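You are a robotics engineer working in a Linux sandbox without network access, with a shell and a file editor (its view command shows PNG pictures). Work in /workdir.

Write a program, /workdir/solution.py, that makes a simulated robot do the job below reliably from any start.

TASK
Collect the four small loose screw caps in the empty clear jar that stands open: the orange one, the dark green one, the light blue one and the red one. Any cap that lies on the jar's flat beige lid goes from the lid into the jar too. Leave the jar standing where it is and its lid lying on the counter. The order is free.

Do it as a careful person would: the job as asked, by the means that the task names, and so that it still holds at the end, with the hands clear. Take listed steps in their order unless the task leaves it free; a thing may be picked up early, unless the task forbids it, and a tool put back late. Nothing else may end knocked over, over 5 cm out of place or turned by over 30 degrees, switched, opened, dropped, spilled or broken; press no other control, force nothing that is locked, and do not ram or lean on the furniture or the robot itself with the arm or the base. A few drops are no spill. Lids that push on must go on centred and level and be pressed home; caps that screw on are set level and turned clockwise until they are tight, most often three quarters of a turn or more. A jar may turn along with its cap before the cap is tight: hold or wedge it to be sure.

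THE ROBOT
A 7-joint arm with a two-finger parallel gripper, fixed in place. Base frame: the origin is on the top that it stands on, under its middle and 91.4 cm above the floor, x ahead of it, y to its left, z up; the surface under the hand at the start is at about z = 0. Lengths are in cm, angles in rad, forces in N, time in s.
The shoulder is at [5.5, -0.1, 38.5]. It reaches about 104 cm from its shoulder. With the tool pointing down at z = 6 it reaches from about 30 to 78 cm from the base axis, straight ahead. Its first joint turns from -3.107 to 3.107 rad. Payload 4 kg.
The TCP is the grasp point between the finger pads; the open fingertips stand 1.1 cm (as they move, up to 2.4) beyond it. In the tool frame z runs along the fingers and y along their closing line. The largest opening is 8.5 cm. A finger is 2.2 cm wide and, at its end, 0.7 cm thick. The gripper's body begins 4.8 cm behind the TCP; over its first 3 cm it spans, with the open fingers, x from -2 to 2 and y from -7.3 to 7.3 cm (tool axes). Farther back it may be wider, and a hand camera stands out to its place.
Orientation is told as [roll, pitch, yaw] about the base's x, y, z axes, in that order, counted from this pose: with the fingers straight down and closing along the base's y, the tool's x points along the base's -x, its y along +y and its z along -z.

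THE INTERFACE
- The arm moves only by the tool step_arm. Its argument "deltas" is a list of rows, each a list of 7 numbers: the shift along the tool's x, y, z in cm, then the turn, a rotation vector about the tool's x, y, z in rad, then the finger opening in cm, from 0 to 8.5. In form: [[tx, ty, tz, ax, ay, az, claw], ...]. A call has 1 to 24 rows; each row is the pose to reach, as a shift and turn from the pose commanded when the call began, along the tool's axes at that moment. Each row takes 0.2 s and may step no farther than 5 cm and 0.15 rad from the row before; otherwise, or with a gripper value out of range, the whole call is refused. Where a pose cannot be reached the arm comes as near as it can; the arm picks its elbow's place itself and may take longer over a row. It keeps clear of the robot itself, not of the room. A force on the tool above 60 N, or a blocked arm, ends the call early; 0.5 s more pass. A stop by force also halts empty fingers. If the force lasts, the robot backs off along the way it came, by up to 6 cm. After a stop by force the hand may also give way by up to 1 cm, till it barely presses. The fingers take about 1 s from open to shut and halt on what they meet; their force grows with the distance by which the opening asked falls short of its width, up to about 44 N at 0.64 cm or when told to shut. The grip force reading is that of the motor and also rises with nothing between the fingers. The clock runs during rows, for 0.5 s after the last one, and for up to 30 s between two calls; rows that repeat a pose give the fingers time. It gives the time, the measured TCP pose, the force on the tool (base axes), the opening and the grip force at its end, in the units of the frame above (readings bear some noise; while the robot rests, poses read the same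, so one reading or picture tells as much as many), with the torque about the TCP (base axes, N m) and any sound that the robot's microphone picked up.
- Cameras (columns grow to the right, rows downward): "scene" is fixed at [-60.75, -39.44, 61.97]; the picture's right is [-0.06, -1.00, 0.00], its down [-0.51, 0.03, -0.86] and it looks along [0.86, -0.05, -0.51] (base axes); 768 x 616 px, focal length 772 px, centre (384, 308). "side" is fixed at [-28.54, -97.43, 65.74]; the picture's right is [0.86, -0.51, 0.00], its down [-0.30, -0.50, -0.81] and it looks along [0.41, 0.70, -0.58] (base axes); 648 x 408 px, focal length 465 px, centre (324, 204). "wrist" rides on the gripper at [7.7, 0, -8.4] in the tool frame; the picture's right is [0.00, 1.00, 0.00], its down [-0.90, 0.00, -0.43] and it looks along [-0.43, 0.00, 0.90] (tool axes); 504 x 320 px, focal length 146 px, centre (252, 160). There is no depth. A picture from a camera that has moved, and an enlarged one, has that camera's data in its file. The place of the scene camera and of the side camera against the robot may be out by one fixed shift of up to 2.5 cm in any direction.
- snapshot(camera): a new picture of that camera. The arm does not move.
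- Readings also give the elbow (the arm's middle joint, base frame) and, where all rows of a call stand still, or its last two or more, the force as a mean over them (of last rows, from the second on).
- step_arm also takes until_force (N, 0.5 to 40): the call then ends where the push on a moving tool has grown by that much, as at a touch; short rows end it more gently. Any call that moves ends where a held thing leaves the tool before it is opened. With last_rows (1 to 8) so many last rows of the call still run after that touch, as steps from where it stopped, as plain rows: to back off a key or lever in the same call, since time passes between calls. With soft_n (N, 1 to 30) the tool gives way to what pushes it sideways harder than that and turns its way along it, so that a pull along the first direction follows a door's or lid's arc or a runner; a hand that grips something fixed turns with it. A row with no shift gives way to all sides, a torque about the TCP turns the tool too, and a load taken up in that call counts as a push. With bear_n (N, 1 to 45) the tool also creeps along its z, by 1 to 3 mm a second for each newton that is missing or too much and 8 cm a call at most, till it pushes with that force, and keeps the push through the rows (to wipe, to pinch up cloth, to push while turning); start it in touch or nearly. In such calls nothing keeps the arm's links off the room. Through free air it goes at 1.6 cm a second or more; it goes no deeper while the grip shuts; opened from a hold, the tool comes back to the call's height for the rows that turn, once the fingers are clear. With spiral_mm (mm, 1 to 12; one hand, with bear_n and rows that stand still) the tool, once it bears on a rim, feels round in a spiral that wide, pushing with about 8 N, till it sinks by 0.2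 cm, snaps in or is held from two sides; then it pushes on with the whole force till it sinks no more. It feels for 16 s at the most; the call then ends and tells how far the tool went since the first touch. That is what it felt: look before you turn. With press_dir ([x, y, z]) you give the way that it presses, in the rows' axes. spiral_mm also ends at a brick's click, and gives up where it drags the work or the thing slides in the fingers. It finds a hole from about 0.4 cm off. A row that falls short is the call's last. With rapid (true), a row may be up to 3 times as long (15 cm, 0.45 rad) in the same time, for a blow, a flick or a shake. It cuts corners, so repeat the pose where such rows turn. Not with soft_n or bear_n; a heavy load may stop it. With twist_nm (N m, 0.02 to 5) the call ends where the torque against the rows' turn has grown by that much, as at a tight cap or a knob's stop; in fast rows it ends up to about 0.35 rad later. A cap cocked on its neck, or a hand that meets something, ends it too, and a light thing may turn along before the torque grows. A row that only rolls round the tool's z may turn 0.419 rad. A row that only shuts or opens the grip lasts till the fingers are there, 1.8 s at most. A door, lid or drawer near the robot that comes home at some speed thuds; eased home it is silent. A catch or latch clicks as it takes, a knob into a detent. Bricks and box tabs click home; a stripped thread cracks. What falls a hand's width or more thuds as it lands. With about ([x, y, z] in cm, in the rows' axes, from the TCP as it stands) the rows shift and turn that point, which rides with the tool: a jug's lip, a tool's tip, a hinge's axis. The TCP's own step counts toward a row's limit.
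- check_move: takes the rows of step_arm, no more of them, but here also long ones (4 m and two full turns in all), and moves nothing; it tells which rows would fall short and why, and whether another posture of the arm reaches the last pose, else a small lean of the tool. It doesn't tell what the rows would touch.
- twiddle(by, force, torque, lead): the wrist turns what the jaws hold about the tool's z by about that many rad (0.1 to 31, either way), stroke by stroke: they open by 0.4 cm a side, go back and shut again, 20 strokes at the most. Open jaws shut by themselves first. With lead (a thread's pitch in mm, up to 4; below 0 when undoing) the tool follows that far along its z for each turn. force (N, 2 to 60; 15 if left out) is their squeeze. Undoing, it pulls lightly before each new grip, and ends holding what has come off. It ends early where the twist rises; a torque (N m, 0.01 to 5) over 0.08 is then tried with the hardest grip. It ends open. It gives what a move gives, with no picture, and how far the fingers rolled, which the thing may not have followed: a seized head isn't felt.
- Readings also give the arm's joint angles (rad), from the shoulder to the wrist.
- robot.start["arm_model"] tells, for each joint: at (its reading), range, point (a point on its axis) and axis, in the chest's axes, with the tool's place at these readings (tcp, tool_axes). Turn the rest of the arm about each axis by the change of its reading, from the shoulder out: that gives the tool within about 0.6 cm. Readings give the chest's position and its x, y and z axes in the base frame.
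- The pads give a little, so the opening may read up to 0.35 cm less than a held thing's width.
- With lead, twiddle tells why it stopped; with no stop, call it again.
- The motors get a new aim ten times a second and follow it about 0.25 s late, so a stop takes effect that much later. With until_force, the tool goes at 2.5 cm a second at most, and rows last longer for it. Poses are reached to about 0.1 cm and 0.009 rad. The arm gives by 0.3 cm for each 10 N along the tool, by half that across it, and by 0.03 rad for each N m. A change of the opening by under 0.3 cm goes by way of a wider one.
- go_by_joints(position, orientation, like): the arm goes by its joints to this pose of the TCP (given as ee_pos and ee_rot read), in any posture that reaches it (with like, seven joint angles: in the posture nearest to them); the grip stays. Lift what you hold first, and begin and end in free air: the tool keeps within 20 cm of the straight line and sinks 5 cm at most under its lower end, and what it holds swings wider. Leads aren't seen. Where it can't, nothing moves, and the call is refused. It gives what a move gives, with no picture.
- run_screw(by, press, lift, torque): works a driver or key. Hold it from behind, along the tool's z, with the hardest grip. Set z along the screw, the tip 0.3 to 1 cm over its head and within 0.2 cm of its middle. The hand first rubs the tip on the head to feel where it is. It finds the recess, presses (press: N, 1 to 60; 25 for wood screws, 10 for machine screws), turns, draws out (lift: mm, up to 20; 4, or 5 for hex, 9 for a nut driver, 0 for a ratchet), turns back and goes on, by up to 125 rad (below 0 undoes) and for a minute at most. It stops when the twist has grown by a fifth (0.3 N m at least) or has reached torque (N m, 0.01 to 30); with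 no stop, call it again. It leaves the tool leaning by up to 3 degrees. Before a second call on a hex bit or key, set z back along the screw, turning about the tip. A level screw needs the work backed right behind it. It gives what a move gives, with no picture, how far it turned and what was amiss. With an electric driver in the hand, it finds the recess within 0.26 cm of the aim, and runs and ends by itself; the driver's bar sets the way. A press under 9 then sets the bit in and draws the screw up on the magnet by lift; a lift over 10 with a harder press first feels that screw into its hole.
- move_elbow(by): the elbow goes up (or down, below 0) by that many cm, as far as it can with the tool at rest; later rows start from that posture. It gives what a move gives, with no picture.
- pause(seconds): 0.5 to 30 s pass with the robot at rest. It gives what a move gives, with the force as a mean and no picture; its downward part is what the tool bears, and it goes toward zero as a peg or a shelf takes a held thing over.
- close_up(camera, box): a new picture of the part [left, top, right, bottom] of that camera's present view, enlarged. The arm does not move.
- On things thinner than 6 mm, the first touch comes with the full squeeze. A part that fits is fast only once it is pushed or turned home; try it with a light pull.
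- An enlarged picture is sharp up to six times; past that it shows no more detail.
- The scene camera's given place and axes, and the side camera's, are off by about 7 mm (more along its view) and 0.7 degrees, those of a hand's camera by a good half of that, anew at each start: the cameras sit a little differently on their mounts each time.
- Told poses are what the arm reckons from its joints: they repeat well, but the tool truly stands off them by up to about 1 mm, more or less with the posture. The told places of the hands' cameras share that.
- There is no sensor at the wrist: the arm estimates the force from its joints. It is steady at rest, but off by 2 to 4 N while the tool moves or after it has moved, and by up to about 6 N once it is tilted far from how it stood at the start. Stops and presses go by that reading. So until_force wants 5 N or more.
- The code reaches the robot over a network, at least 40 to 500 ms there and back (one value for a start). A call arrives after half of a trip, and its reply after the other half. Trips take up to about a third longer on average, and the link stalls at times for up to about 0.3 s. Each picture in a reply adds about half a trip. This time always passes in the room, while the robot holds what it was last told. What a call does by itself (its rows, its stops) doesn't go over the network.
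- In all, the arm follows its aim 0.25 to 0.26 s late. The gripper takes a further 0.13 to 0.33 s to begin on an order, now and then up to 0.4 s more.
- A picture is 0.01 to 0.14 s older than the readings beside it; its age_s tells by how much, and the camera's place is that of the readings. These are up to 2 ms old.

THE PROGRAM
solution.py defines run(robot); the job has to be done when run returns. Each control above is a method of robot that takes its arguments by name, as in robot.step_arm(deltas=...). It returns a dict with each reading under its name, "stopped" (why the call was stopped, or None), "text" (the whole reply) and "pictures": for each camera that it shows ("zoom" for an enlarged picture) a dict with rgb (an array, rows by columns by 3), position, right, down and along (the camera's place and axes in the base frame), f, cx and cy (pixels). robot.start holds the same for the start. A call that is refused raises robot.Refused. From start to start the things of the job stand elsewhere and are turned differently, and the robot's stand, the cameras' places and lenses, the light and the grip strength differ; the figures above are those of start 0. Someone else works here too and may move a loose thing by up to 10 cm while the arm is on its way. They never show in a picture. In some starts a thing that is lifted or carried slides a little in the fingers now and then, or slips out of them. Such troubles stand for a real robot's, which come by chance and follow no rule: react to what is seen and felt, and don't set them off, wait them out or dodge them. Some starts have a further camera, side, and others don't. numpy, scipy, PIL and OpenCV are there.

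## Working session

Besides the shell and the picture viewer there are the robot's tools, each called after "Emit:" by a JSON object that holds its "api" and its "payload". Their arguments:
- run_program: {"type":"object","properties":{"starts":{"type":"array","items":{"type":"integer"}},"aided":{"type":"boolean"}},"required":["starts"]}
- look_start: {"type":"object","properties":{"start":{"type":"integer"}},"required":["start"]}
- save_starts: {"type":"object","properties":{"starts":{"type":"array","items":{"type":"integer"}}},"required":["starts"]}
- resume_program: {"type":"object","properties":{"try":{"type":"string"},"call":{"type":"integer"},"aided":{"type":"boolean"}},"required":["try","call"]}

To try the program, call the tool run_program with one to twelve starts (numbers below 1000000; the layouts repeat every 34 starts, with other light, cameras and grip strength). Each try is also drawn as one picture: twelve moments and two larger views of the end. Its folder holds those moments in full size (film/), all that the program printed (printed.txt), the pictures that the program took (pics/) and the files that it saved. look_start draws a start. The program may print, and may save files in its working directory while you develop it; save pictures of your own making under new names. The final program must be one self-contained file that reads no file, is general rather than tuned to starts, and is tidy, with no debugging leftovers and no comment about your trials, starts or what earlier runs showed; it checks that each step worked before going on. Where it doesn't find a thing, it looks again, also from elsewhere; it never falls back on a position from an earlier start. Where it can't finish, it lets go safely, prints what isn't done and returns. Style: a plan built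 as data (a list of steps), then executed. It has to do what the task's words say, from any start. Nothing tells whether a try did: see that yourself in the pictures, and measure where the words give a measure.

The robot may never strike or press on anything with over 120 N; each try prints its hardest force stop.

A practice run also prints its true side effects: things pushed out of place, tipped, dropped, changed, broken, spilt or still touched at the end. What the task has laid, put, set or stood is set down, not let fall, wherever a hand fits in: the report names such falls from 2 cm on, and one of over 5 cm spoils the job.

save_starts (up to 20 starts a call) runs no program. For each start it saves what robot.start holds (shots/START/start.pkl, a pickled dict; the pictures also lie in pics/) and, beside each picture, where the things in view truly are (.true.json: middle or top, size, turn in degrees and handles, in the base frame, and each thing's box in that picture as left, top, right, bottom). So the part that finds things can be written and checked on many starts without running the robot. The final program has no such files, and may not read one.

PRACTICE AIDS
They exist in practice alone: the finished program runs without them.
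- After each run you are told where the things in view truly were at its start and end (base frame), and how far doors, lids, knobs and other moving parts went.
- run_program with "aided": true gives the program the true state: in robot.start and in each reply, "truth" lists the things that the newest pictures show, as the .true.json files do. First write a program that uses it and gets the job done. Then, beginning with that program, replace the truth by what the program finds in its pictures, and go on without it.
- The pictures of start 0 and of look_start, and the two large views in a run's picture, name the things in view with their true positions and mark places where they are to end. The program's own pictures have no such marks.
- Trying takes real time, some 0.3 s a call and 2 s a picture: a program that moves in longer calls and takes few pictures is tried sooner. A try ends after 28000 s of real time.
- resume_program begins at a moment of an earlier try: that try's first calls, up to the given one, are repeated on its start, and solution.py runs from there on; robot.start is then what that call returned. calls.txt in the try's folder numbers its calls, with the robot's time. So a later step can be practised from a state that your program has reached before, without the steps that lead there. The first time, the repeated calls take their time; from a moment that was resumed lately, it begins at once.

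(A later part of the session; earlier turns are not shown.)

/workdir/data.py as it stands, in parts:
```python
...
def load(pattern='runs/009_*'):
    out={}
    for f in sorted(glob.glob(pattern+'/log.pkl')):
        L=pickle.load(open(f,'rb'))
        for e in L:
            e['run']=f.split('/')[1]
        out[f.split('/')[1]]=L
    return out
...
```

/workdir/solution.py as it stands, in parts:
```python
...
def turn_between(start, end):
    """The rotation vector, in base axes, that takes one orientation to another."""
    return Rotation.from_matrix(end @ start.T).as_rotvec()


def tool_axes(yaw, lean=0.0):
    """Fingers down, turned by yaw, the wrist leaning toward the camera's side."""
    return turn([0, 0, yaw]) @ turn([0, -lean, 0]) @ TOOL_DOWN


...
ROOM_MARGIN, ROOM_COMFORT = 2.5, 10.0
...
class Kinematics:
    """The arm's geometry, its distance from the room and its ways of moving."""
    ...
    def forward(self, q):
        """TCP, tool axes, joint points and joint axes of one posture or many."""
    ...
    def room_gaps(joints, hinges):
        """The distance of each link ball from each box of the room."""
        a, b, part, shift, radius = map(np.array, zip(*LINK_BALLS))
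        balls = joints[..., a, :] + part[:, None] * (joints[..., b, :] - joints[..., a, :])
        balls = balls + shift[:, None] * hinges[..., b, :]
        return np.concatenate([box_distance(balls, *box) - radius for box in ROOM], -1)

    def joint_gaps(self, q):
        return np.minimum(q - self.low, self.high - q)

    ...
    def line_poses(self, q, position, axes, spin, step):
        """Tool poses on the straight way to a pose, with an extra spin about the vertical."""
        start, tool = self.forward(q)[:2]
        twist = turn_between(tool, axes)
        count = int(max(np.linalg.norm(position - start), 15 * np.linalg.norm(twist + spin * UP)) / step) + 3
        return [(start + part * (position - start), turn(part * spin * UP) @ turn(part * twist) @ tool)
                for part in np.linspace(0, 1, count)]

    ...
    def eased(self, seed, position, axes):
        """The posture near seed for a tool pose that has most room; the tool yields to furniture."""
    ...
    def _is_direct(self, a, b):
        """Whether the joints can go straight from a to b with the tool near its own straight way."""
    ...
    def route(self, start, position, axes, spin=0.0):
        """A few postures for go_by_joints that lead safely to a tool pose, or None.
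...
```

```bash
cd /workdir && sed -n 430,861p solution.py
```

```text
    def misfit(error, tolerance):
        gaps = [np.subtract(*(view.remounted(error).on_level(spots, 0.0) for view, spots in zip(*match))).ravel()
                for match in pairs]
        return np.concatenate(gaps + [tolerance * error / usual])

    error = np.zeros(6)
    for tolerance in 0.3, 0.1, 0.04:
        error = least_squares(misfit, error, args=(tolerance,), loss="cauchy", f_scale=tolerance, x_scale=usual).x
    return error


# ---------------------------------------------------------------- finding things

CLEAR_TINT = 0.3  # wood, crust and the counter's specks stay below this

# The ways in which a cap's axis may point: upright, or level in any direction.
CAP_AXES = np.array([UP] + [[np.cos(a), np.sin(a), 0] for a in np.linspace(0, np.pi, 12, endpoint=False)])


@dataclass
class Sighting:
    """The ray from a camera to the middle of a cap, and how badly the patch fits the cap's shape."""
    origin: np.ndarray
    ray: np.ndarray
    misfit: float

    def on_level(self, height):
        return self.origin + self.ray * (height - self.origin[2]) / self.ray[2]

    def miss(self, point):
        return np.linalg.norm(np.cross(point - self.origin, self.ray))


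def measure_patch(view, outline, cap, height):
    """Compare a patch's widths with those that the cap would show with its middle at this height."""
    rays = view.rays(outline[:, 0])
    ray = rays.mean(0) / np.linalg.norm(rays.mean(0))
    distance = (height - view.origin[2]) / ray[2]
    across = np.linalg.svd(ray[None])[2][1:]
    flat = (distance * rays @ across.T).astype(np.float32)
    angles = np.linspace(0, np.pi, 12, endpoint=False)
    spokes = np.c_[np.cos(angles), np.sin(angles)]
    widths = np.ptp(flat @ spokes.T, axis=0) + distance * (ray @ view.axes[:, 2]) / view.lens[0, 0]
    slant = np.abs(CAP_AXES @ across.T @ spokes.T).clip(0, 1)
    expected = cap.diameter * np.sqrt(1 - slant ** 2) + cap.height * slant
    hull = cv2.moments(cv2.convexHull(flat))
    ragged = 1 - cv2.contourArea(flat) / hull["m00"]
    misfit = np.sqrt(((widths - expected) ** 2).mean(1)).min() / cap.diameter + 0.5 * ragged
    middle = distance * ray + np.array([hull["m10"], hull["m01"]]) / hull["m00"] @ across
    return Sighting(view.origin, middle / np.linalg.norm(middle), misfit)


def sight_cap(view, cap, height=1.7, limit=0.2):
    """The patch of a view that has a core of a cap's colour and best fits its shape, or None."""
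    tint = cap.tint(*view.colours)
    sightings = []
    for level in 0.15, 0.22, CLEAR_TINT, 0.45, 0.6:
        mask = cv2.morphologyEx((tint > level).astype(np.uint8), cv2.MORPH_OPEN, np.ones((3, 3)))
        for outline in cv2.findContours(mask, cv2.RETR_EXTERNAL, cv2.CHAIN_APPROX_SIMPLE)[0]:
            left, top, width, depth = cv2.boundingRect(outline)
            core = (tint[top:top + depth, left:left + width] > CLEAR_TINT).mean()
            if core > 0.1 and cv2.contourArea(outline) > 40 and on_worktop(view.on_level(outline[0, 0], height)):
                sightings.append(measure_patch(view, outline, cap, height))
    return min((s for s in sightings if s.misfit < limit), key=lambda s: s.misfit, default=None)


def crossing(sightings):
    """The point nearest to the rays of some sightings; near and well-shaped ones count most."""
    weights = [(np.eye(3) - np.outer(s.ray, s.ray)) * (s.ray[2] / s.origin[2] / max(s.misfit, 0.05)) ** 2
               for s in sightings]
    pulls = [weight @ s.origin for weight, s in zip(weights, sightings)]
    return np.linalg.lstsq(sum(weights), sum(pulls), rcond=None)[0]


def agreeing(sightings):
    """The largest group of sightings, two at least, that meet in a point just above the counter."""
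    for count in range(len(sightings), 1, -1):
        for group in combinations(sightings[::-1], count):
            point = crossing(group)
            if -0.5 < point[2] < 6 and all(s.miss(point) < 0.5 for s in group):
                return list(group)
    return []


def ring_scores(view, centres):
    """How well the near half of the jar's ring stands out, for a jar at each of these places."""
    toward = view.origin - centres
    facing = np.arctan2(toward[..., 1], toward[..., 0])
    ridges = []
    for angle in np.linspace(-1.3, 1.3, 21):
        spoke = np.dstack([np.cos(facing + angle), np.sin(facing + angle), 0 * facing])
        inner, ring, outer = (view.sample(view.lightness, centres + (RING_RADIUS + step) * spoke)
                              for step in (-0.35, 0, 0.35))
        ridges.append(np.clip(ring - np.maximum(inner, outer), -0.1, 0.2))
    return np.mean(ridges, 0)


def sight_jar(views, around, reach):
    """The middle of the jar, if these views show it standing within reach of a point; else None."""
    grid = level_grid(around, reach, 0.2, RING_HEIGHT)
    scores = np.mean([ring_scores(view, grid) for view in views], 0) * on_worktop(grid)
    if scores.max() < 0.1:
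        return None
    peak = apart(grid, grid.reshape(-1, 3)[scores.argmax()]) < 0.7
    weights = np.maximum(scores[peak] - 0.6 * scores.max(), 0)
    return at_height(np.average(grid[peak], 0, weights), JAR.height / 2)


def area_in_jar(view, cap, jar):
    """How much of the jar's floor, seen from above, has a cap's colour, in square cm."""
    pitch = 0.1
    grid = level_grid(jar, JAR.diameter / 2, pitch, 2.5)
    tinted = view.sample(cap.tint(*view.colours), grid) > CLEAR_TINT
    return (tinted & (apart(grid, jar) < JAR.diameter / 2 - 0.4)).sum() * pitch ** 2


class Eyes:
    """Takes the pictures, and learns how the wrist camera truly sits on the tool."""

    def __init__(self, robot, arm):
        self.robot, self.arm = robot, arm
        self.fixed_cameras = [name for name in robot.start["pictures"] if name != "wrist"]
        view = View.of(robot.start["pictures"]["wrist"])
        self.mount = replace(view, origin=arm.axes.T @ (view.origin - arm.position), axes=arm.axes.T @ view.axes)
        self.matched = []
        self.error = np.zeros(6)

    def glimpses(self, things):
        """The rough places at which the fixed cameras show these things."""
        places = []
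        for name in self.fixed_cameras:
            view = View.of(self.robot.snapshot(camera=name)["pictures"][name])
            for thing in things:
                if thing is JAR:
                    places.append(sight_jar([view], WORKTOP_MIDDLE, 38))
                elif sighting := sight_cap(view, thing):
                    places.append(sighting.on_level(thing.height))
        return [place for place in places if place is not None]

    def _told_view(self, target, zoom):
        tcp, tool = self.arm.position, self.arm.axes
        camera = replace(self.mount, origin=tcp + tool @ self.mount.origin, axes=tool @ self.mount.axes)
        half = camera.size / zoom / 2
        middle = np.clip(camera.pixels(target), half, camera.size - half)
        box = np.r_[middle - half, middle + half].round().astype(int).tolist()
        return View.of(self.robot.close_up(camera="wrist", box=box)["pictures"]["zoom"])

    def look(self, target, zoom):
        """An enlarged wrist view of a point."""
        return self._told_view(target, zoom).remounted(self.error)

    def survey(self, centre):
        """Three wrist views of the counter round a point, a shift and a turn apart."""
        views = []
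        for shift, yaws in (9, [0]), (-9, [0]), (-9, [np.pi / 2, -np.pi / 2]):
            spot = at_height(centre, 0) + [0, shift, 0]
            self.arm.travel(Pose(at_height(spot + pull * (WORKTOP_MIDDLE - spot), SURVEY_HEIGHT), tool_axes(yaw))
                            for pull in np.linspace(0, 1, 6) for yaw in yaws)
            views.append(self._told_view(spot, 2))
        self.matched += [(pair, counter_matches(*pair, centre)) for pair in combinations(views, 2)]
        self.error = mount_error(self.matched)
        return [view.remounted(self.error) for view in views]

    def look_down(self, spot, target):
        """A wrist view of a target, with the camera straight above a spot."""
        self.arm.travel(Pose(at_height(spot - axes @ self.mount.origin, HOVER_HEIGHT + 2), axes)
                        for axes in self.arm.upright_axes())
        return self.look(target, 3)


# ---------------------------------------------------------------- grasps

SPARE_OPENING = 2.2
TIP_GAP = 0.3
PAD_HALF_WIDTH = 1.1
LEANS = np.linspace(-0.5, 0.5, 9)

# The hand behind the fingers, as boxes in the tool frame: body, wrist, camera, its bracket, back box.
HAND_BOXES = (((-2, -7.3, -9.5), (2, 7.3, -4.8)), ((-4.5, -4.5, -22), (4.5, 4.5, -9.5)),
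              ((4, -1.6, -13), (10.3, 1.6, -7.5)), ((4, -5, -17), (9, 5, -13.5)), ((-6, -1.6, -14), (-3.5, 1.6, -8.5)))


def tip_reach(opening):
    """How far the fingertips stand beyond the TCP; they swing out as they close."""
    return np.sqrt(5.75 ** 2 - (opening / 2 - 0.57) ** 2) - 3.3


def hand_points(opening):
    """Points that fill the hand, in the tool frame."""
    half, tip = opening / 2, tip_reach(opening)
    finger = (((-PAD_HALF_WIDTH, half, tip - 1), (PAD_HALF_WIDTH, half + 0.7, tip)),
              ((-PAD_HALF_WIDTH, half, tip - 3.75), (PAD_HALF_WIDTH, half + 1.5, tip - 1)),
              ((-2, half, -4.8), (2, half + 3.1, tip - 3.75)))
    grids = [np.meshgrid(*(np.linspace(a, b, int(b - a) + 2) for a, b in zip(*box))) for box in finger + HAND_BOXES]
    points = np.vstack([np.stack(grid, -1).reshape(-1, 3) for grid in grids])
    return np.vstack([points, points * [1, -1, 1]])


def cylinder_gap(points, thing, centre):
    """The least distance of points from a thing that stands upright at this centre."""
    corner = (thing.diameter / 2, centre[2] + thing.height / 2)
    return box_distance(np.c_[apart(points, centre), points[:, 2]], (-INF, -INF), corner).min()


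def grasp_position(cap, centre, axes):
    """Where the TCP goes so that the pads close on a cap, their tips just above what it lies on."""
    along = axes[:, 2]
    tip = np.array(centre) + 0.5 * along
    tip[2] = max(centre[2] - cap.height / 2, 0) + TIP_GAP + PAD_HALF_WIDTH * abs(axes[2, 0])
    return tip - tip_reach(cap.diameter) * along


def grasp_poses(cap, places, present, tried):
    """Poses above a cap from which the hand can go down on it, the best first.

    A good one keeps the hand well off the other things, leans and turns little,
    and does not close along a line that was tried in vain.
    """
    hand = hand_points(cap.diameter + SPARE_OPENING)
    others = [other for other in places if other not in (cap, JAR)]
    ranked = []
    for yaw in YAWS:
        for lean in LEANS:
            axes = tool_axes(yaw, lean)
            position = grasp_position(cap, places[cap], axes)
            points = position + hand @ axes.T
            gap = min(cylinder_gap(points, JAR, places[JAR]), *(box_distance(points, *box).min() for box in FURNITURE))
            if gap < 0.5:
                continue
            cost = 2 / min(gap, 3) + 8 * abs(lean) + 0.1 * abs(yaw) + 0.1 * np.linalg.norm(turn_between(present, axes))
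            cost += sum(5 * max(1.0 - cylinder_gap(points, other, places[other]), 0) for other in others)
            cost += sum(4 * abs(axes[:, 1] @ line) ** 4 for line in tried)
            dip = HOVER_HEIGHT - position[2]
            ranked.append((cost, Pose(position + dip * UP, axes, dip)))
    return [pose for _, pose in sorted(ranked, key=lambda entry: entry[0])]


# ---------------------------------------------------------------- the job

MOVED = 1.0  # a thing that is seen this far from its place has been moved
MAX_SETBACKS = 6


class Job:
    """What is known of the things, and the steps of the job. A step that does not work raises Setback."""

    def __init__(self, robot):
        self.arm = Arm(robot)
        self.eyes = Eyes(robot, self.arm)
        self.places = {}
        self.sightings = {}
        self.attempts = []  # the place and the closing line of each grasp begun
        self.released = set()
        self.collected = set()
        self.grasp_pose = None
        self.gripping = False

    def _survey(self, centre):
        """Note the place of each thing that shows round a point."""
        views = self.eyes.survey(centre)
        jar = sight_jar(views, centre, 25)
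        if jar is not None:
            self.places[JAR] = jar
        for thing in CAPS + (LID,):
            sightings = agreeing([sighting for view in views if (sighting := sight_cap(view, thing))])
            if sightings and JAR in self.places and apart(crossing(sightings), self.places[JAR]) > JAR.diameter / 2:
                self.places[thing], self.sightings[thing] = crossing(sightings), sightings
                self.released.discard(thing)
                self.collected.discard(thing)

    def _search(self, thing):
        """Survey where the fixed cameras show a thing, then all along the worktop; tell whether it was found."""
        sweep = [WORKTOP_MIDDLE + [0, y, 0] for y in (0, 22, -22)]
        for spot in self.eyes.glimpses([thing]) + sweep:
            self._survey(spot)
            if thing in self.places:
                return True
        return False

    def _shows_in_jar(self, cap):
        """Look in through the mouth, from straight above and then aslant, till a cap shows."""
        floor = at_height(self.places[JAR], 0)
        views = (self.eyes.look_down(floor + [x, y, 0], floor) for x, y in ((0, 0), (-5, 0), (0, 5), (5, 0), (0, -5)))
        return any(area_in_jar(view, cap, floor) > 0.6 for view in views)

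    def _is_holding(self):
        return self.gripping and self.arm.opening > 1.0

    def _check_hold(self):
        if not self._is_holding():
            raise Setback("it has left the fingers")

    def clear_hand(self, _):
        """Leave the hand open and high up; a cap that it still holds is set down where it came from."""
        self.arm.rise(HOVER_HEIGHT)
        if self._is_holding():
            pose = self.arm.travel([self.grasp_pose])
            with suppress(Setback):
                self.arm.line(pose.position - pose.dip * UP, pose.axes, feel=True)
            self.arm.grip(self.arm.opening + SPARE_OPENING)
            self.arm.rise(HOVER_HEIGHT)
        self.gripping = False
        self.arm.grip(FULL_OPENING)

    def overlook(self, _):
        """Forget all places and survey the area where the fixed cameras show the things."""
        self.places.clear()
        glimpses = self.eyes.glimpses([JAR] + [cap for cap in CAPS if cap not in self.collected])
        self._survey(np.mean(glimpses, 0) if glimpses else WORKTOP_MIDDLE)

    def locate(self, thing):
        """Find a thing on the worktop. A cap that is not there may already be in the jar."""
        if thing in self.places or self._search(thing):
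            return
        if thing is JAR or not self._shows_in_jar(thing):
            if thing not in self.released:
                raise Setback("it is nowhere to be seen")
            print(f"The {thing.name} went in at the jar's mouth and shows nowhere, so it is taken to be in the jar.")
        self.collected.add(thing)

    def approach(self, cap):
        """Bring the open fingers just above a cap, making sure on the way that nothing has moved."""
        place = self.places[cap]
        tried = [line for spot, line in self.attempts if apart(spot, place) < MOVED]
        pose = self.grasp_pose = self.arm.travel(grasp_poses(cap, self.places, self.arm.axes, tried))
        self.attempts.append((place, pose.axes[:, 1]))
        self.arm.grip(cap.diameter + SPARE_OPENING)
        jar = sight_jar([self.eyes.look(place, 1)], self.places[JAR], 12)
        if jar is not None and apart(jar, self.places[JAR]) > MOVED:
            raise Setback("the jar is no longer at its place")
        self.arm.line(pose.position - (pose.dip - cap.height - 2.5) * UP, pose.axes, feel=True)
        sighting = sight_cap(self.eyes.look(place, 2), cap, place[2], limit=0.35)
        if sighting is None or sighting.miss(place) > MOVED:
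            raise Setback("it does not show at its place")
        self.places[cap] = crossing(self.sightings[cap] + [sighting])

    def grasp(self, cap):
        axes = self.grasp_pose.axes
        self.arm.line(grasp_position(cap, self.places[cap], axes), axes, feel=True)
        self.arm.grip(0)
        width = self.arm.opening
        if not cap.height - 0.5 < width < np.hypot(cap.diameter, cap.height):
            self.arm.grip(cap.diameter + SPARE_OPENING)
            raise Setback(f"the fingers closed to {width:.1f} cm, which is not its width")
        self.gripping = True
        del self.places[cap]

    def carry(self, cap):
        """Bring the held cap over the jar's mouth, and see that the mouth is there."""
        self.arm.rise(HOVER_HEIGHT)
        for _ in range(3):
            self._check_hold()
            self.locate(JAR)
            above = at_height(self.places.pop(JAR), HOVER_HEIGHT)
            self.arm.travel(Pose(above, axes, HOVER_HEIGHT - JAR.height) for axes in self.arm.upright_axes())
            jar = sight_jar([self.eyes.look(at_height(above, RING_HEIGHT), 1.5)], above, 4)
            if jar is not None and apart(jar, above) < MOVED:
                self.places[JAR] = jar
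                return
        raise Setback("the jar's mouth is not under the hand")

    def release(self, cap):
        """Lower the cap to the rim and let go; fingers that went deeper would jam in the mouth."""
        self._check_hold()
        height = JAR.height + TIP_GAP + tip_reach(self.arm.opening)
        self.arm.line(at_height(self.places[JAR], height), self.arm.axes, feel=True)
        self.arm.grip(FULL_OPENING)
        self.gripping = False
        self.released.add(cap)
        self.arm.rise(HOVER_HEIGHT)

    def confirm(self, cap):
        if not self._shows_in_jar(cap):
            raise Setback("it does not show in the jar")
        self.collected.add(cap)

    def inspect(self, _):
        """See that the jar still stands at its place and that no collected cap shows outside it."""
        collected = set(self.collected)
        self._survey(self.places.pop(JAR))
        if JAR not in self.places:
            raise Setback("the jar does not show standing at its place")
        if self.collected != collected:
            raise Setback("a cap shows outside the jar")


@dataclass
class Step:
    action: Callable
    thing: Thing = None

    def __str__(self):
        return self.action.__name__ + (f" {self.thing.name}" if self.thing else "")


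CAP_ACTIONS = (Job.locate, Job.approach, Job.grasp, Job.carry, Job.release, Job.confirm)


def make_plan(caps):
    plan = [Step(Job.clear_hand), Step(Job.overlook), Step(Job.locate, JAR)]
    plan += [Step(action, cap) for cap in caps for action in CAP_ACTIONS]
    return plan + [Step(Job.inspect, JAR)]


def execute(plan, job, robot):
    """Do a plan's steps in order, passing over caps that are in the jar; return the step that failed, if any."""
    for step in plan:
        if step.thing in job.collected:
            continue
        try:
            step.action(job, step.thing)
        except (Setback, robot.Refused) as trouble:
            print(f"{step}: {trouble}")
            return step
    return None


def run(robot):
    job = Job(robot)
    setbacks = Counter()
    failed = execute(make_plan(CAPS), job, robot)
    while failed:
        setbacks[failed.thing] += 1
        if setbacks[JAR] + setbacks[None] >= MAX_SETBACKS:
            print(f"Not done: given up at the step '{failed}'.")
            break
        caps = sorted((cap for cap in CAPS if setbacks[cap] < MAX_SETBACKS), key=lambda cap: setbacks[cap])
        failed = execute(make_plan(caps), job, robot)
    execute([Step(Job.clear_hand)], job, robot)
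    missing = [cap.name for cap in CAPS if cap not in job.collected]
    print(f"Not done: not seen in the jar: {', '.join(missing)}." if missing else "All four caps are in the jar.")
```

Emit:
{"api": "save_starts", "payload": {"starts": [333]}}

```text
shots/333: start.pkl, pics/000_scene.true.json, pics/000_wrist.true.json, pics/000_side.true.json
```

```bash
cd /workdir && ls shots | sort -n | tr '\n' ' '; echo; cat t_route.py; cat t_seq.py; cat data.py; cat ed.py; cat tidy.py
```

```text
0 1 2 3 4 5 6 7 8 9 10 11 12 13 14 15 16 17 18 19 20 21 22 23 24 25 26 27 28 29 30 31 32 33 34 35 36 37 38 39 333 
exec(open('src/p0_head.py').read()+open('src/p1_arm.py').read())
import pickle,time
np.set_printoptions(precision=2,suppress=True,linewidth=200)
for i in range(40):
    s=pickle.load(open(f'shots/{i}/start.pkl','rb')); k=Kinematics(s); q=np.array(s['joint angles'])
    t=time.time()
    g0=k.room_gaps(*k.forward(q)[2:]).min()
    for spin in (0,2*np.pi,-2*np.pi):
        r=k.route(q,np.array([0,-48,29.]),tool_axes(0),spin)
        if r: break
    print(i,'gap %.1f'%g0,'spin %.1f'%spin,None if r is None else len(r),'%.1fs'%(time.time()-t), r and r[-1], r and k.forward(r[-1])[2][3])
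    if r and len(r)>1 and i in (5,7,13,14,16,22,11):
        for v in [q]+r: 
            f=k.forward(v); print('      ',v,f[0],f[1][:,2],'el',f[2][3],'wr',f[2][5],'gap %.1f'%k.room_gaps(*f[2:]).min())
exec(''.join(open(f'src/{n}.py').read() for n in ['p0_head','p0b_things','p1_arm','p2_motion','p4_grasp']))
import pickle,time,json,sys
np.set_printoptions(precision=2,suppress=True,linewidth=200)
def truth(i):
    t=json.load(open(f'shots/{i}/pics/000_scene.true.json'))['things']; pl={}
    for th in t:
        for c in CAPS+(JAR,):
            if 'size' in th and abs(th['size'][0]-c.diameter)<0.12 and abs(th['size'][2]-c.height)<.1: pl[c]=np.array(th['centre'])
    return pl
print(tool_axes(0,0.5))
for i in map(int,sys.argv[1:]) if len(sys.argv)>1 else range(40):
    s=pickle.load(open(f'shots/{i}/start.pkl','rb')); k=Kinematics(s); q=np.array(s['joint angles']); pl=truth(i); t=time.time(); log=[]
    def travel(poses,tag):
        global q
        for n,p in enumerate(poses[:12]):
            st=k.way(q,p)
            if st is None: continue
            if st: q=st[-1]
            q=k.after_line(q,p.position,p.axes)
            yaw=np.degrees(Rotation.from_matrix(p.axes@TOOL_DOWN).as_euler('xyz'))
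            log.append(f'{tag}#{n}:{yaw[2]:.0f}/{yaw[1]:.0f}{"J"*len(st)}')
            return p
        log.append(tag+':FAIL')
    c=np.mean([pl[x] for x in CAPS],0); c[2]=SURVEY_HEIGHT
    travel([Pose(c+[0,8,0],tool_axes(0))],'s'); e0=k.forward(q)[2][3]
    travel([Pose(c+[0,-8,0],tool_axes(0))],'s')
    travel([Pose(c,tool_axes(y)) for y in (np.pi/2,-np.pi/2)],'s')
    for cap in CAPS:
        p=travel(grasp_poses(cap,pl,k.forward(q)[1],[]),cap.name.split()[-2][0])
        if p is None: continue
        j=pl[JAR].copy(); j[2]=HOVER_HEIGHT; pl.pop(cap)
        travel([Pose(j,p.axes,4)],'j')
    print(i,'%.1fs'%(time.time()-t),e0,' '.join(log))
import pickle,glob,cv2,numpy as np
def load(pattern='runs/009_*'):
    out={}
    for f in sorted(glob.glob(pattern+'/log.pkl')):
        L=pickle.load(open(f,'rb'))
        for e in L:
            e['run']=f.split('/')[1]
        out[f.split('/')[1]]=L
    return out
def pic(e):
    p=dict(e['pic']); p['rgb']=cv2.imdecode(np.frombuffer(p.pop('png'),np.uint8),1)[...,::-1].copy(); return p
def sheet(ims,cols,name,scale=1):
    ims=[cv2.resize(i[...,::-1].copy() if i.ndim==3 else cv2.cvtColor(i,cv2.COLOR_GRAY2BGR),None,fx=scale,fy=scale,interpolation=cv2.INTER_AREA) for i in ims]
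    while len(ims)%cols: ims.append(np.zeros_like(ims[0]))
    cv2.imwrite(name,np.vstack([np.hstack(ims[r:r+cols]) for r in range(0,len(ims),cols)]))
def sub(f,a,b):
    s=open('/workdir/src/'+f).read(); assert s.count(a)==1,(f,a,s.count(a)); open('/workdir/src/'+f,'w').write(s.replace(a,b))
import sys,re
s=sys.stdin.read()
s=re.sub(r'\n{4,}','\n\n\n',s)
s=re.sub(r'\n\n\n(    )',r'\n\n\1',s)
s=re.sub(r'\n+(# -{20})',r'\n\n\n\1',s)
sys.stdout.write(s.rstrip('\n')+'\n')
```

```bash
cd /workdir && cat > t_333.py <<'E'
from solution import *
import pickle,time
np.set_printoptions(precision=2,suppress=True,linewidth=200)
names=['CUP','WALL','APPL','STAND','MAST','COUNTER']
for i in (27,333):
    s=pickle.load(open(f'shots/{i}/start.pkl','rb')); k=Kinematics(s); q=np.array(s['joint angles'])
    tcp,tool,J,H=k.forward(q)
    print(i,'q',q,'tcp',tcp,s['ee_rot']); print(J); print(k.room_gaps(J,H).reshape(6,-1)); print('jg',k.joint_gaps(q), k.low,k.high)
    pos=np.array([0,-31,32.]); ax=tool_axes(0)
    for spin in (0,2*np.pi,-2*np.pi):
        start=q
        if k.room_gaps(J,H).min()<ROOM_MARGIN-.5:
            start=k.eased(q,tcp,tool); print('eased',start,k.forward(start)[0])
        dense=[start]
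        for pose in k.line_poses(start,pos,ax,spin,4.0):
            dense.append(k.eased(dense[-1],*pose))
            f=k.forward(dense[-1]); g=k.room_gaps(*f[2:])
            print('  ',dense[-1],f[0],'want',pose[0],'ang %.2f'%np.linalg.norm(turn_between(f[1],pose[1])),'el',f[2][3],'gap %.1f'%g.min(),names[g.argmin()//7],g.argmin()%7,'direct',k._is_direct(dense[-2],dense[-1]))
        print(spin,k.route(q,pos,ax,spin))
        if i==27: break
E
python3 t_333.py
```

```text
27 q [-2.33  0.28  0.1   1.56 -0.03  1.3  -0.71] tcp [-24.95 -28.22  39.67] [-0.002, 0.0, 0.0]
[[  6.01  -0.    25.66]
 [  5.62   0.37  38.49]
 [  1.2   -3.34  58.74]
 [ -2.33  -7.97  78.96]
 [-17.18 -21.52  73.43]
 [-24.94 -28.18  70.62]
 [-24.94 -28.2   53.88]]
[[11.34 12.49 15.77 20.11 29.03 36.47 38.42]
 [43.84 44.99 48.27 52.61 61.53 68.97 70.92]
 [42.76 52.89 54.31 53.62 56.66 59.55 60.94]
 [49.84 60.69 60.82 57.45 56.03 55.95 55.76]
 [ 9.89 14.66 10.89 18.03 26.51 36.6  35.06]
 [45.84 56.69 56.82 53.45 51.54 49.12 49.12]]
jg [0.72 1.92 2.96 0.97 3.03 0.74 2.35] [-3.05 -2.2  -3.05  0.03 -3.05 -2.04 -3.05] [3.05 2.2  3.05 2.53 3.05 2.04 3.05]
   [-2.33  0.28  0.1   1.56 -0.03  1.3  -0.71] [-24.95 -28.22  39.67] want [-24.95 -28.22  39.67] ang 0.00 el [-2.31 -8.   78.96] gap 9.9 MAST 0 direct True
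   [-2.26  0.24  0.11  1.65 -0.03  1.26 -0.77] [-21.83 -28.56  38.71] want [-21.83 -28.56  38.71] ang 0.00 el [-0.74 -7.32 79.37] gap 9.4 MAST 0 direct True
   [-2.21  0.2   0.08  1.73 -0.02  1.21 -0.84] [-18.71 -28.91  37.75] want [-18.71 -28.91  37.75] ang 0.00 el [ 0.47 -6.51 79.69] gap 8.8 MAST 0 direct True
   [-2.19  0.18  0.02  1.79 -0.    1.17 -0.93] [-15.59 -29.26  36.79] want [-15.59 -29.26  36.79] ang 0.00 el [ 1.3  -5.67 79.92] gap 8.2 MAST 0 direct True
   [-2.19  0.15 -0.07  1.85  0.01  1.13 -1.02] [-12.48 -29.61  35.83] want [-12.47 -29.61  35.83] ang 0.00 el [ 1.82 -4.93 80.07] gap 7.6 MAST 0 direct True
   [-2.22  0.14 -0.19  1.9   0.03  1.1  -1.13] [ -9.36 -29.96  34.87] want [ -9.36 -29.96  34.88] ang 0.00 el [ 2.04 -4.37 80.15] gap 7.2 MAST 0 direct True
   [-2.25  0.14 -0.33  1.95  0.05  1.06 -1.24] [ -6.24 -30.31  33.92] want [ -6.24 -30.3   33.92] ang 0.00 el [ 1.95 -4.07 80.17] gap 7.0 MAST 0 direct True
   [-2.3   0.15 -0.49  1.98  0.08  1.03 -1.37] [ -3.12 -30.65  32.96] want [ -3.12 -30.65  32.96] ang 0.00 el [ 1.51 -4.11 80.13] gap 7.0 MAST 0 direct True
   [-2.33  0.18 -0.65  2.01  0.13  1.   -1.52] [ -0. -31.  32.] want [  0. -31.  32.] ang 0.00 el [ 0.71 -4.58 79.98] gap 7.3 MAST 0 direct True
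0 [array([-2.33,  0.18, -0.65,  2.01,  0.13,  1.  , -1.52])]
333 q [ 0.26  0.94  1.57  1.75 -0.94  1.46 -1.68] tcp [ 43.31 -23.37  28.02] [0.0, 0.002, 0.0]
[[  6.    -0.01  25.64]
 [  6.14  -0.53  38.47]
 [ 22.69   3.17  50.93]
 [ 39.45   7.57  62.88]
 [ 42.13 -12.93  60.11]
 [ 43.31 -23.39  58.97]
 [ 43.31 -23.37  42.22]]
[[ 5.72  2.43 -1.59  0.79  3.16  5.03  5.03]
 [12.38  3.42  6.28  2.89  2.54  0.2   3.18]
 [25.78 30.67 34.69 30.71 30.34 29.47 29.47]
 [41.01 49.7  51.98 49.5  49.98 51.59 50.07]
 [23.46 33.74 30.93 34.35 40.89 49.68 47.57]
 [33.78 38.67 42.69 38.71 38.34 37.47 37.47]]
jg [2.8  1.26 1.49 0.78 2.11 0.58 1.37] [-3.05 -2.2  -3.05  0.03 -3.05 -2.04 -3.05] [3.05 2.2  3.05 2.53 3.05 2.04 3.05]
eased [ 0.43  1.07  1.82  1.94 -1.03  1.56 -1.56] [ 40.94 -18.54  27.83]
   [ 0.47  1.07  1.84  1.96 -1.03  1.56 -1.57] [ 40.85 -17.32  27.76] want [ 40.94 -18.54  27.83] ang 0.01 el [39.84 15.71 57.98] gap 3.1 WALL 1 direct True
   [ 0.47  1.07  1.91  2.03 -1.    1.56 -1.47] [ 37.72 -17.56  28.07] want [ 37.53 -19.58  28.18] ang 0.02 el [39.89 15.46 58.09] gap 3.0 WALL 1 direct True
   [ 0.46  1.07  1.97  2.1  -0.96  1.56 -1.38] [ 34.67 -17.64  28.4 ] want [ 34.12 -20.62  28.52] ang 0.03 el [39.97 15.12 58.22] gap 2.9 WALL 1 direct True
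   [ 0.45  1.06  2.03  2.16 -0.92  1.56 -1.29] [ 31.8  -17.62  28.74] want [ 30.71 -21.66  28.87] ang 0.04 el [40.07 14.67 58.39] gap 2.8 WALL 1 direct True
   [ 0.43  1.06  2.1   2.21 -0.88  1.56 -1.2 ] [ 29.11 -17.53  29.09] want [ 27.29 -22.69  29.22] ang 0.05 el [40.2  14.11 58.58] gap 2.6 WALL 1 direct True
   [ 0.41  1.05  2.16  2.26 -0.83  1.56 -1.12] [ 26.61 -17.42  29.4 ] want [ 23.88 -23.73  29.57] ang 0.06 el [40.36 13.41 58.78] gap 2.4 WALL 1 direct True
   [ 0.39  1.05  2.21  2.3  -0.8   1.54 -1.04] [ 24.32 -17.31  29.38] want [ 20.47 -24.77  29.91] ang 0.07 el [40.57 12.62 58.93] gap 2.2 WALL 1 direct False
   [ 0.36  1.05  2.25  2.33 -0.76  1.52 -0.96] [ 22.12 -17.29  29.37] want [ 17.06 -25.81  30.26] ang 0.09 el [40.85 11.52 59.1 ] gap 2.0 WALL 1 direct False
   [ 0.29  1.04  2.28  2.36 -0.74  1.51 -0.86] [ 19.82 -17.92  29.34] want [ 13.65 -26.85  30.61] ang 0.09 el [41.44  9.   59.35] gap 1.5 WALL 1 direct False
   [-0.54  1.23  2.29  2.17 -0.86  1.9  -0.19] [ 10.23 -27.89  30.95] want [ 10.24 -27.89  30.96] ang 0.00 el [ 39.4  -21.68  52.2 ] gap 4.6 WALL 2 direct False
   [-0.67  1.23  2.28  2.14 -0.87  1.92 -0.08] [  6.82 -28.92  31.3 ] want [  6.82 -28.92  31.3 ] ang 0.00 el [ 36.3  -25.96  51.97] gap 4.8 CUP 4 direct True
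   [-0.78  1.22  2.26  2.1  -0.89  1.92 -0.01] [  3.41 -29.96  31.65] want [  3.41 -29.96  31.65] ang 0.00 el [ 33.05 -29.17  52.29] gap 5.0 CUP 4 direct True
   [-0.89  1.22  2.22  2.05 -0.92  1.92  0.04] [ -0. -31.  32.] want [  0. -31.  32.] ang 0.00 el [ 29.67 -31.84  52.61] gap 6.3 CUP 4 direct True
0 None
eased [ 0.43  1.07  1.82  1.94 -1.03  1.56 -1.56] [ 40.94 -18.54  27.83]
   [ 0.47  1.07  1.84  1.96 -1.03  1.56 -1.57] [ 40.85 -17.32  27.76] want [ 40.94 -18.54  27.83] ang 0.01 el [39.84 15.71 57.98] gap 3.1 WALL 1 direct True
   [ 0.47  1.07  1.88  2.   -1.02  1.57 -1.27] [ 39.4  -17.34  27.9 ] want [ 39.3  -19.04  27.99] ang 0.01 el [39.87 15.56 58.04] gap 3.1 WALL 1 direct True
   [ 0.46  1.07  1.91  2.04 -1.01  1.57 -0.96] [ 37.91 -17.28  28.05] want [ 37.67 -19.54  28.16] ang 0.02 el [39.92 15.37 58.11] gap 3.0 WALL 1 direct True
   [ 0.46  1.07  1.94  2.08 -1.    1.58 -0.66] [ 36.47 -17.17  28.2 ] want [ 36.03 -20.04  28.33] ang 0.02 el [39.98 15.14 58.19] gap 2.9 WALL 1 direct True
   [ 0.45  1.07  1.97  2.11 -0.98  1.59 -0.36] [ 35.08 -17.04  28.36] want [ 34.39 -20.53  28.5 ] ang 0.03 el [40.04 14.88 58.27] gap 2.8 WALL 1 direct True
   [ 0.44  1.06  2.    2.13 -0.96  1.6  -0.07] [ 33.72 -16.92  28.52] want [ 32.75 -21.03  28.66] ang 0.04 el [40.11 14.6  58.36] gap 2.7 WALL 1 direct True
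   [ 0.44  1.06  2.03  2.15 -0.93  1.6   0.22] [ 32.4  -16.81  28.68] want [ 31.11 -21.53  28.83] ang 0.04 el [40.19 14.31 58.45] gap 2.7 WALL 1 direct True
   [ 0.43  1.06  2.05  2.17 -0.91  1.61  0.51] [ 31.1  -16.74  28.85] want [ 29.48 -22.03  29.  ] ang 0.05 el [40.26 14.   58.54] gap 2.6 WALL 1 direct True
   [ 0.42  1.06  2.08  2.19 -0.88  1.6   0.8 ] [ 29.82 -16.7   29.03] want [ 27.84 -22.53  29.16] ang 0.05 el [40.34 13.68 58.63] gap 2.5 WALL 1 direct True
   [ 0.41  1.06  2.1   2.21 -0.85  1.6   1.08] [ 28.56 -16.7   29.21] want [ 26.2  -23.03  29.33] ang 0.06 el [40.42 13.34 58.73] gap 2.4 WALL 1 direct True
   [ 0.4   1.05  2.12  2.23 -0.83  1.59  1.37] [ 27.32 -16.72  29.28] want [ 24.56 -23.52  29.5 ] ang 0.06 el [40.5  13.02 58.8 ] gap 2.3 WALL 1 direct True
   [ 0.39  1.05  2.14  2.25 -0.81  1.58  1.66] [ 26.12 -16.77  29.29] want [ 22.93 -24.02  29.66] ang 0.07 el [40.58 12.7  58.86] gap 2.2 WALL 1 direct True
   [ 0.38  1.05  2.17  2.27 -0.79  1.57  1.94] [ 24.95 -16.84  29.31] want [ 21.29 -24.52  29.83] ang 0.07 el [40.67 12.36 58.92] gap 2.1 WALL 1 direct True
   [ 0.37  1.05  2.19  2.28 -0.77  1.56  2.23] [ 23.8  -16.94  29.32] want [ 19.65 -25.02  30.  ] ang 0.08 el [40.77 11.97 58.99] gap 2.1 WALL 1 direct True
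   [ 0.36  1.05  2.21  2.3  -0.76  1.54  2.52] [ 22.69 -17.06  29.34] want [ 18.01 -25.52  30.16] ang 0.08 el [40.88 11.51 59.06] gap 2.0 WALL 1 direct True
   [ 0.35  1.05  2.23  2.32 -0.74  1.53  2.81] [ 21.6  -17.22  29.35] want [ 16.38 -26.02  30.33] ang 0.09 el [41.02 10.93 59.14] gap 1.8 WALL 1 direct True
   [ 0.38  1.05  2.19  2.28 -0.75  1.51  2.94] [ 22.79 -17.49  29.44] want [ 14.74 -26.51  30.5 ] ang 0.11 el [40.61 12.31 59.05] gap 2.2 WALL 1 direct True
   [ 0.43  1.05  2.07  2.19 -0.77  1.5   2.96] [ 25.92 -18.2   29.37] want [ 13.1  -27.01  30.66] ang 0.16 el [40.05 13.95 58.94] gap 2.5 CUP 2 direct True
   [ 0.45  1.05  1.94  2.1  -0.79  1.47  2.99] [ 29.11 -18.79  28.47] want [ 11.46 -27.51  30.83] ang 0.23 el [39.68 14.9  58.88] gap 2.4 CUP 2 direct True
   [ 1.18  1.04  2.35  2.42 -0.52  1.4   2.98] [21.47 -4.56 29.69] want [  9.83 -28.01  31.  ] ang 0.26 el [21.39 33.17 59.34] gap 2.4 CUP 2 direct True
   [ 1.44  0.98  2.37  2.44 -0.43  1.34  2.98] [19.56 -2.23 29.86] want [  8.19 -28.51  31.17] ang 0.29 el [12.38 34.74 61.38] gap 1.8 CUP 3 direct False
   [ 1.45  0.95  2.13  2.44 -0.49  1.24  3.  ] [21.3  -1.83 27.55] want [  6.55 -29.01  31.33] ang 0.36 el [11.76 34.19 62.35] gap 1.8 CUP 3 direct False
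   [ 1.46  0.91  1.88  2.44 -0.52  1.1   3.01] [22.22 -1.23 24.8 ] want [  4.91 -29.5   31.5 ] ang 0.43 el [10.92 33.23 63.85] gap 1.8 MAST 0 direct False
   [ 1.48  0.83  1.59  2.46 -0.52  0.93  3.  ] [22.23 -0.19 21.73] want [  3.28 -30.    31.67] ang 0.48 el [10.06 31.35 66.27] gap 1.2 MAST 0 direct False
   [ 1.48  0.75  1.32  2.49 -0.46  0.77  2.99] [21.53  0.98 19.39] want [  1.64 -30.5   31.83] ang 0.50 el [ 9.8  29.02 68.72] gap 0.7 CUP 3 direct False
   [ 1.46  0.69  1.07  2.51 -0.39  0.64  2.97] [20.3   2.62 17.56] want [  0. -31.  32.] ang 0.50 el [ 9.8  26.96 70.56] gap 0.3 CUP 3 direct False
6.283185307179586 None
eased [ 0.43  1.07  1.82  1.94 -1.03  1.56 -1.56] [ 40.94 -18.54  27.83]
   [ 0.47  1.07  1.84  1.96 -1.03  1.56 -1.57] [ 40.85 -17.32  27.76] want [ 40.94 -18.54  27.83] ang 0.01 el [39.84 15.71 57.98] gap 3.1 WALL 1 direct True
   [ 0.47  1.07  1.87  1.99 -1.01  1.56 -1.79] [ 39.36 -17.53  27.91] want [ 39.3  -19.04  27.99] ang 0.01 el [39.86 15.63 58.02] gap 3.1 WALL 1 direct True
   [ 0.47  1.07  1.89  2.02 -0.99  1.56 -2.  ] [ 37.81 -17.66  28.06] want [ 37.67 -19.54  28.16] ang 0.02 el [39.88 15.51 58.07] gap 3.0 WALL 1 direct True
   [ 0.46  1.07  1.92  2.04 -0.96  1.56 -2.21] [ 36.29 -17.71  28.21] want [ 36.03 -20.04  28.33] ang 0.02 el [39.92 15.35 58.12] gap 3.0 WALL 1 direct True
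   [ 0.46  1.07  1.94  2.07 -0.94  1.56 -2.42] [ 34.81 -17.71  28.36] want [ 34.39 -20.53  28.5 ] ang 0.02 el [39.97 15.16 58.19] gap 2.9 WALL 1 direct True
   [ 0.45  1.07  1.97  2.1  -0.92  1.56 -2.63] [ 33.38 -17.65  28.51] want [ 32.75 -21.03  28.66] ang 0.03 el [40.03 14.93 58.26] gap 2.8 WALL 1 direct True
   [ 0.45  1.07  2.    2.12 -0.9   1.57 -2.84] [ 32.01 -17.56  28.67] want [ 31.11 -21.53  28.83] ang 0.04 el [40.1  14.67 58.35] gap 2.8 WALL 1 direct True
   [ 0.42  1.06  2.08  2.2  -0.86  1.57 -2.94] [ 28.7  -17.21  28.93] want [ 29.48 -22.03  29.  ] ang 0.05 el [40.35 13.8  58.53] gap 2.5 WALL 1 direct False
   [ 0.36  1.05  2.22  2.31 -0.79  1.58 -2.95] [ 24.17 -16.55  29.14] want [ 27.84 -22.53  29.16] ang 0.08 el [40.93 11.65 58.89] gap 1.9 WALL 1 direct False
   [-0.22  1.06  2.02  2.09 -0.89  1.72 -2.93] [ 18.66 -28.06  29.85] want [ 26.2  -23.03  29.33] ang 0.08 el [41.75 -9.67 58.52] gap 1.7 WALL 1 direct False
   [-0.28  1.07  2.17  2.21 -0.82  1.75 -2.94] [ 15.03 -24.99  30.44] want [ 24.56 -23.52  29.5 ] ang 0.08 el [ 41.27 -11.83  58.2 ] gap 2.5 WALL 1 direct True
   [-0.44  1.24  2.33  2.24 -0.79  1.93 -2.94] [ 13.29 -24.27  30.11] want [ 22.93 -24.02  29.66] ang 0.07 el [ 41.33 -18.62  51.86] gap 2.8 WALL 2 direct True
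   [-0.51  1.31  2.47  2.38 -0.69  1.94 -2.94] [ 11.74 -20.76  28.16] want [ 21.29 -24.52  29.83] ang 0.06 el [ 40.63 -21.48  49.12] gap 3.1 WALL 2 direct True
   [-0.64  1.3   2.6   2.42 -0.55  1.95 -2.95] [  9.57 -18.35  28.99] want [ 19.65 -25.02  30.  ] ang 0.06 el [ 37.62 -25.63  49.31] gap 5.7 WALL 2 direct True
   [-0.81  1.28  2.73  2.43 -0.41  1.95 -2.95] [  7.5  -16.24  30.31] want [ 18.01 -25.52  30.16] ang 0.05 el [ 32.71 -30.35  50.3 ] gap 6.1 CUP 4 direct True
   [-0.96  1.26  2.88  2.44 -0.25  1.96 -2.95] [  6.81 -13.81  31.51] want [ 16.38 -26.02  30.33] ang 0.04 el [ 27.42 -34.    51.11] gap 5.6 CUP 4 direct True
   [-1.17  1.26  2.94  2.44 -0.17  1.96 -2.95] [  5.61 -12.73  31.84] want [ 14.74 -26.51  30.5 ] ang 0.05 el [ 20.14 -37.52  51.4 ] gap 7.0 CUP 4 direct True
   [-1.39  1.25  2.95  2.44 -0.12  1.96 -2.95] [  3.94 -12.03  31.91] want [ 13.1  -27.01  30.66] ang 0.07 el [ 11.46 -39.68  51.53] gap 10.0 CUP 3 direct True
   [-1.61  1.25  2.96  2.44 -0.08  1.96 -2.95] [  2.48 -11.21  32.03] want [ 11.46 -27.51  30.83] ang 0.10 el [  2.46 -39.86  51.64] gap 12.5 CUP 6 direct True
   [-1.84  1.25  2.97  2.44 -0.04  1.96 -2.95] [  1.19 -10.31  32.2 ] want [  9.83 -28.01  31.  ] ang 0.13 el [ -6.39 -38.02  51.73] gap 14.1 MAST 5 direct True
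   [-2.07  1.25  2.98  2.44  0.01  1.96 -2.95] [ 0.03 -9.33 32.42] want [  8.19 -28.51  31.17] ang 0.16 el [-14.62 -34.22  51.82] gap 11.6 MAST 5 direct True
   [-2.3   1.24  2.99  2.44  0.04  1.95 -2.96] [-1.02 -8.25 32.68] want [  6.55 -29.01  31.33] ang 0.19 el [-21.8  -28.65  51.92] gap 8.9 MAST 5 direct True
   [-2.53  1.24  2.99  2.44  0.08  1.95 -2.96] [-1.98 -7.03 32.98] want [  4.91 -29.5   31.5 ] ang 0.22 el [-27.55 -21.54  52.06] gap 6.1 MAST 5 direct False
   [-2.75  1.24  3.    2.43  0.11  1.94 -2.96] [-2.79 -5.66 33.3 ] want [  3.28 -30.    31.67] ang 0.24 el [-31.52 -13.35  52.2 ] gap 3.3 MAST 5 direct False
   [-2.9   1.28  3.04  2.43  0.18  1.95 -2.98] [-3.23 -5.83 33.2 ] want [  1.64 -30.5   31.83] ang 0.29 el [-33.54  -7.92  50.63] gap 2.5 MAST 5 direct False
   [-2.97  1.31  3.07  2.43  0.25  1.96 -3.01] [-3.64 -7.05 33.37] want [  0. -31.  32.] ang 0.38 el [-34.34  -5.26  49.38] gap 2.4 MAST 5 direct False
-6.283185307179586 None
```

Emit:
{"api": "save_starts", "payload": {"starts": [1000,1001,1002,1003,1004,1005,1006,1007,1008,1009,1010,1011,1012,1013,1014,1015,1016,1017,1018,1019]}}

```text
shots/1000: start.pkl, pics/000_scene.true.json, pics/000_wrist.true.json, pics/000_side.true.json
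shots/1001: start.pkl, pics/000_scene.true.json, pics/000_wrist.true.json, pics/000_side.true.json
shots/1002: start.pkl, pics/000_scene.true.json, pics/000_wrist.true.json, pics/000_side.true.json
shots/1003: start.pkl, pics/000_scene.true.json, pics/000_wrist.true.json, pics/000_side.true.json
shots/1004: start.pkl, pics/000_scene.true.json, pics/000_wrist.true.json, pics/000_side.true.json
shots/1005: start.pkl, pics/000_scene.true.json, pics/000_wrist.true.json, pics/000_side.true.json
shots/1006: start.pkl, pics/000_scene.true.json, pics/000_wrist.true.json, pics/000_side.true.json
shots/1007: start.pkl, pics/000_scene.true.json, pics/000_wrist.true.json, pics/000_side.true.json
shots/1008: start.pkl, pics/000_scene.true.json, pics/000_wrist.true.json, pics/000_side.true.json
shots/1009: start.pkl, pics/000_scene.true.json, pics/000_wrist.true.json, pics/000_side.true.json
shots/1010: start.pkl, pics/000_scene.true.json, pics/000_wrist.true.json, pics/000_side.true.json
shots/1011: start.pkl, pics/000_scene.true.json, pics/000_wrist.true.json, pics/000_side.true.json
shots/1012: start.pkl, pics/000_scene.true.json, pics/000_wrist.true.json, pics/000_side.true.json
shots/1013: start.pkl, pics/000_scene.true.json, pics/000_wrist.true.json, pics/000_side.true.json
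shots/1014: start.pkl, pics/000_scene.true.json, pics/000_wrist.true.json, pics/000_side.true.json
shots/1015: start.pkl, pics/000_scene.true.json, pics/000_wrist.true.json, pics/000_side.true.json
shots/1016: start.pkl, pics/000_scene.true.json, pics/000_wrist.true.json, pics/000_side.true.json
shots/1017: start.pkl, pics/000_scene.true.json, pics/000_wrist.true.json, pics/000_side.true.json
shots/1018: start.pkl, pics/000_scene.true.json, pics/000_wrist.true.json, pics/000_side.true.json
shots/1019: start.pkl, pics/000_scene.true.json, pics/000_wrist.true.json, pics/000_side.true.json
```

Emit:
{"api": "save_starts", "payload": {"starts": [1020,1021,1022,1023,1024,1025,1026,1027,1028,1029,1030,1031,1032,1033,1034,1035,1036,1037,1038,1039]}}

```text
shots/1020: start.pkl, pics/000_scene.true.json, pics/000_wrist.true.json, pics/000_side.true.json
shots/1021: start.pkl, pics/000_scene.true.json, pics/000_wrist.true.json, pics/000_side.true.json
shots/1022: start.pkl, pics/000_scene.true.json, pics/000_wrist.true.json, pics/000_side.true.json
shots/1023: start.pkl, pics/000_scene.true.json, pics/000_wrist.true.json, pics/000_side.true.json
shots/1024: start.pkl, pics/000_scene.true.json, pics/000_wrist.true.json, pics/000_side.true.json
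shots/1025: start.pkl, pics/000_scene.true.json, pics/000_wrist.true.json, pics/000_side.true.json
shots/1026: start.pkl, pics/000_scene.true.json, pics/000_wrist.true.json, pics/000_side.true.json
shots/1027: start.pkl, pics/000_scene.true.json, pics/000_wrist.true.json, pics/000_side.true.json
shots/1028: start.pkl, pics/000_scene.true.json, pics/000_wrist.true.json, pics/000_side.true.json
shots/1029: start.pkl, pics/000_scene.true.json, pics/000_wrist.true.json, pics/000_side.true.json
shots/1030: start.pkl, pics/000_scene.true.json, pics/000_wrist.true.json, pics/000_side.true.json
shots/1031: start.pkl, pics/000_scene.true.json, pics/000_wrist.true.json, pics/000_side.true.json
shots/1032: start.pkl, pics/000_scene.true.json, pics/000_wrist.true.json, pics/000_side.true.json
shots/1033: start.pkl, pics/000_scene.true.json, pics/000_wrist.true.json, pics/000_side.true.json
shots/1034: start.pkl, pics/000_scene.true.json, pics/000_wrist.true.json, pics/000_side.true.json
shots/1035: start.pkl, pics/000_scene.true.json, pics/000_wrist.true.json, pics/000_side.true.json
shots/1036: start.pkl, pics/000_scene.true.json, pics/000_wrist.true.json, pics/000_side.true.json
shots/1037: start.pkl, pics/000_scene.true.json, pics/000_wrist.true.json, pics/000_side.true.json
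shots/1038: start.pkl, pics/000_scene.true.json, pics/000_wrist.true.json, pics/000_side.true.json
shots/1039: start.pkl, pics/000_scene.true.json, pics/000_wrist.true.json, pics/000_side.true.json
```

Emit:
{"api": "save_starts", "payload": {"starts": [1040,1041,1042,1043,1044,1045,1046,1047,1048,1049,1050,1051,1052,1053,1054,1055,1056,1057,1058,1059]}}

```text
shots/1040: start.pkl, pics/000_scene.true.json, pics/000_wrist.true.json, pics/000_side.true.json
shots/1041: start.pkl, pics/000_scene.true.json, pics/000_wrist.true.json, pics/000_side.true.json
shots/1042: start.pkl, pics/000_scene.true.json, pics/000_wrist.true.json, pics/000_side.true.json
shots/1043: start.pkl, pics/000_scene.true.json, pics/000_wrist.true.json, pics/000_side.true.json
shots/1044: start.pkl, pics/000_scene.true.json, pics/000_wrist.true.json, pics/000_side.true.json
shots/1045: start.pkl, pics/000_scene.true.json, pics/000_wrist.true.json, pics/000_side.true.json
shots/1046: start.pkl, pics/000_scene.true.json, pics/000_wrist.true.json, pics/000_side.true.json
shots/1047: start.pkl, pics/000_scene.true.json, pics/000_wrist.true.json, pics/000_side.true.json
shots/1048: start.pkl, pics/000_scene.true.json, pics/000_wrist.true.json, pics/000_side.true.json
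shots/1049: start.pkl, pics/000_scene.true.json, pics/000_wrist.true.json, pics/000_side.true.json
shots/1050: start.pkl, pics/000_scene.true.json, pics/000_wrist.true.json, pics/000_side.true.json
shots/1051: start.pkl, pics/000_scene.true.json, pics/000_wrist.true.json, pics/000_side.true.json
shots/1052: start.pkl, pics/000_scene.true.json, pics/000_wrist.true.json, pics/000_side.true.json
shots/1053: start.pkl, pics/000_scene.true.json, pics/000_wrist.true.json, pics/000_side.true.json
shots/1054: start.pkl, pics/000_scene.true.json, pics/000_wrist.true.json, pics/000_side.true.json
shots/1055: start.pkl, pics/000_scene.true.json, pics/000_wrist.true.json, pics/000_side.true.json
shots/1056: start.pkl, pics/000_scene.true.json, pics/000_wrist.true.json, pics/000_side.true.json
shots/1057: start.pkl, pics/000_scene.true.json, pics/000_wrist.true.json, pics/000_side.true.json
shots/1058: start.pkl, pics/000_scene.true.json, pics/000_wrist.true.json, pics/000_side.true.json
shots/1059: start.pkl, pics/000_scene.true.json, pics/000_wrist.true.json, pics/000_side.true.json
```

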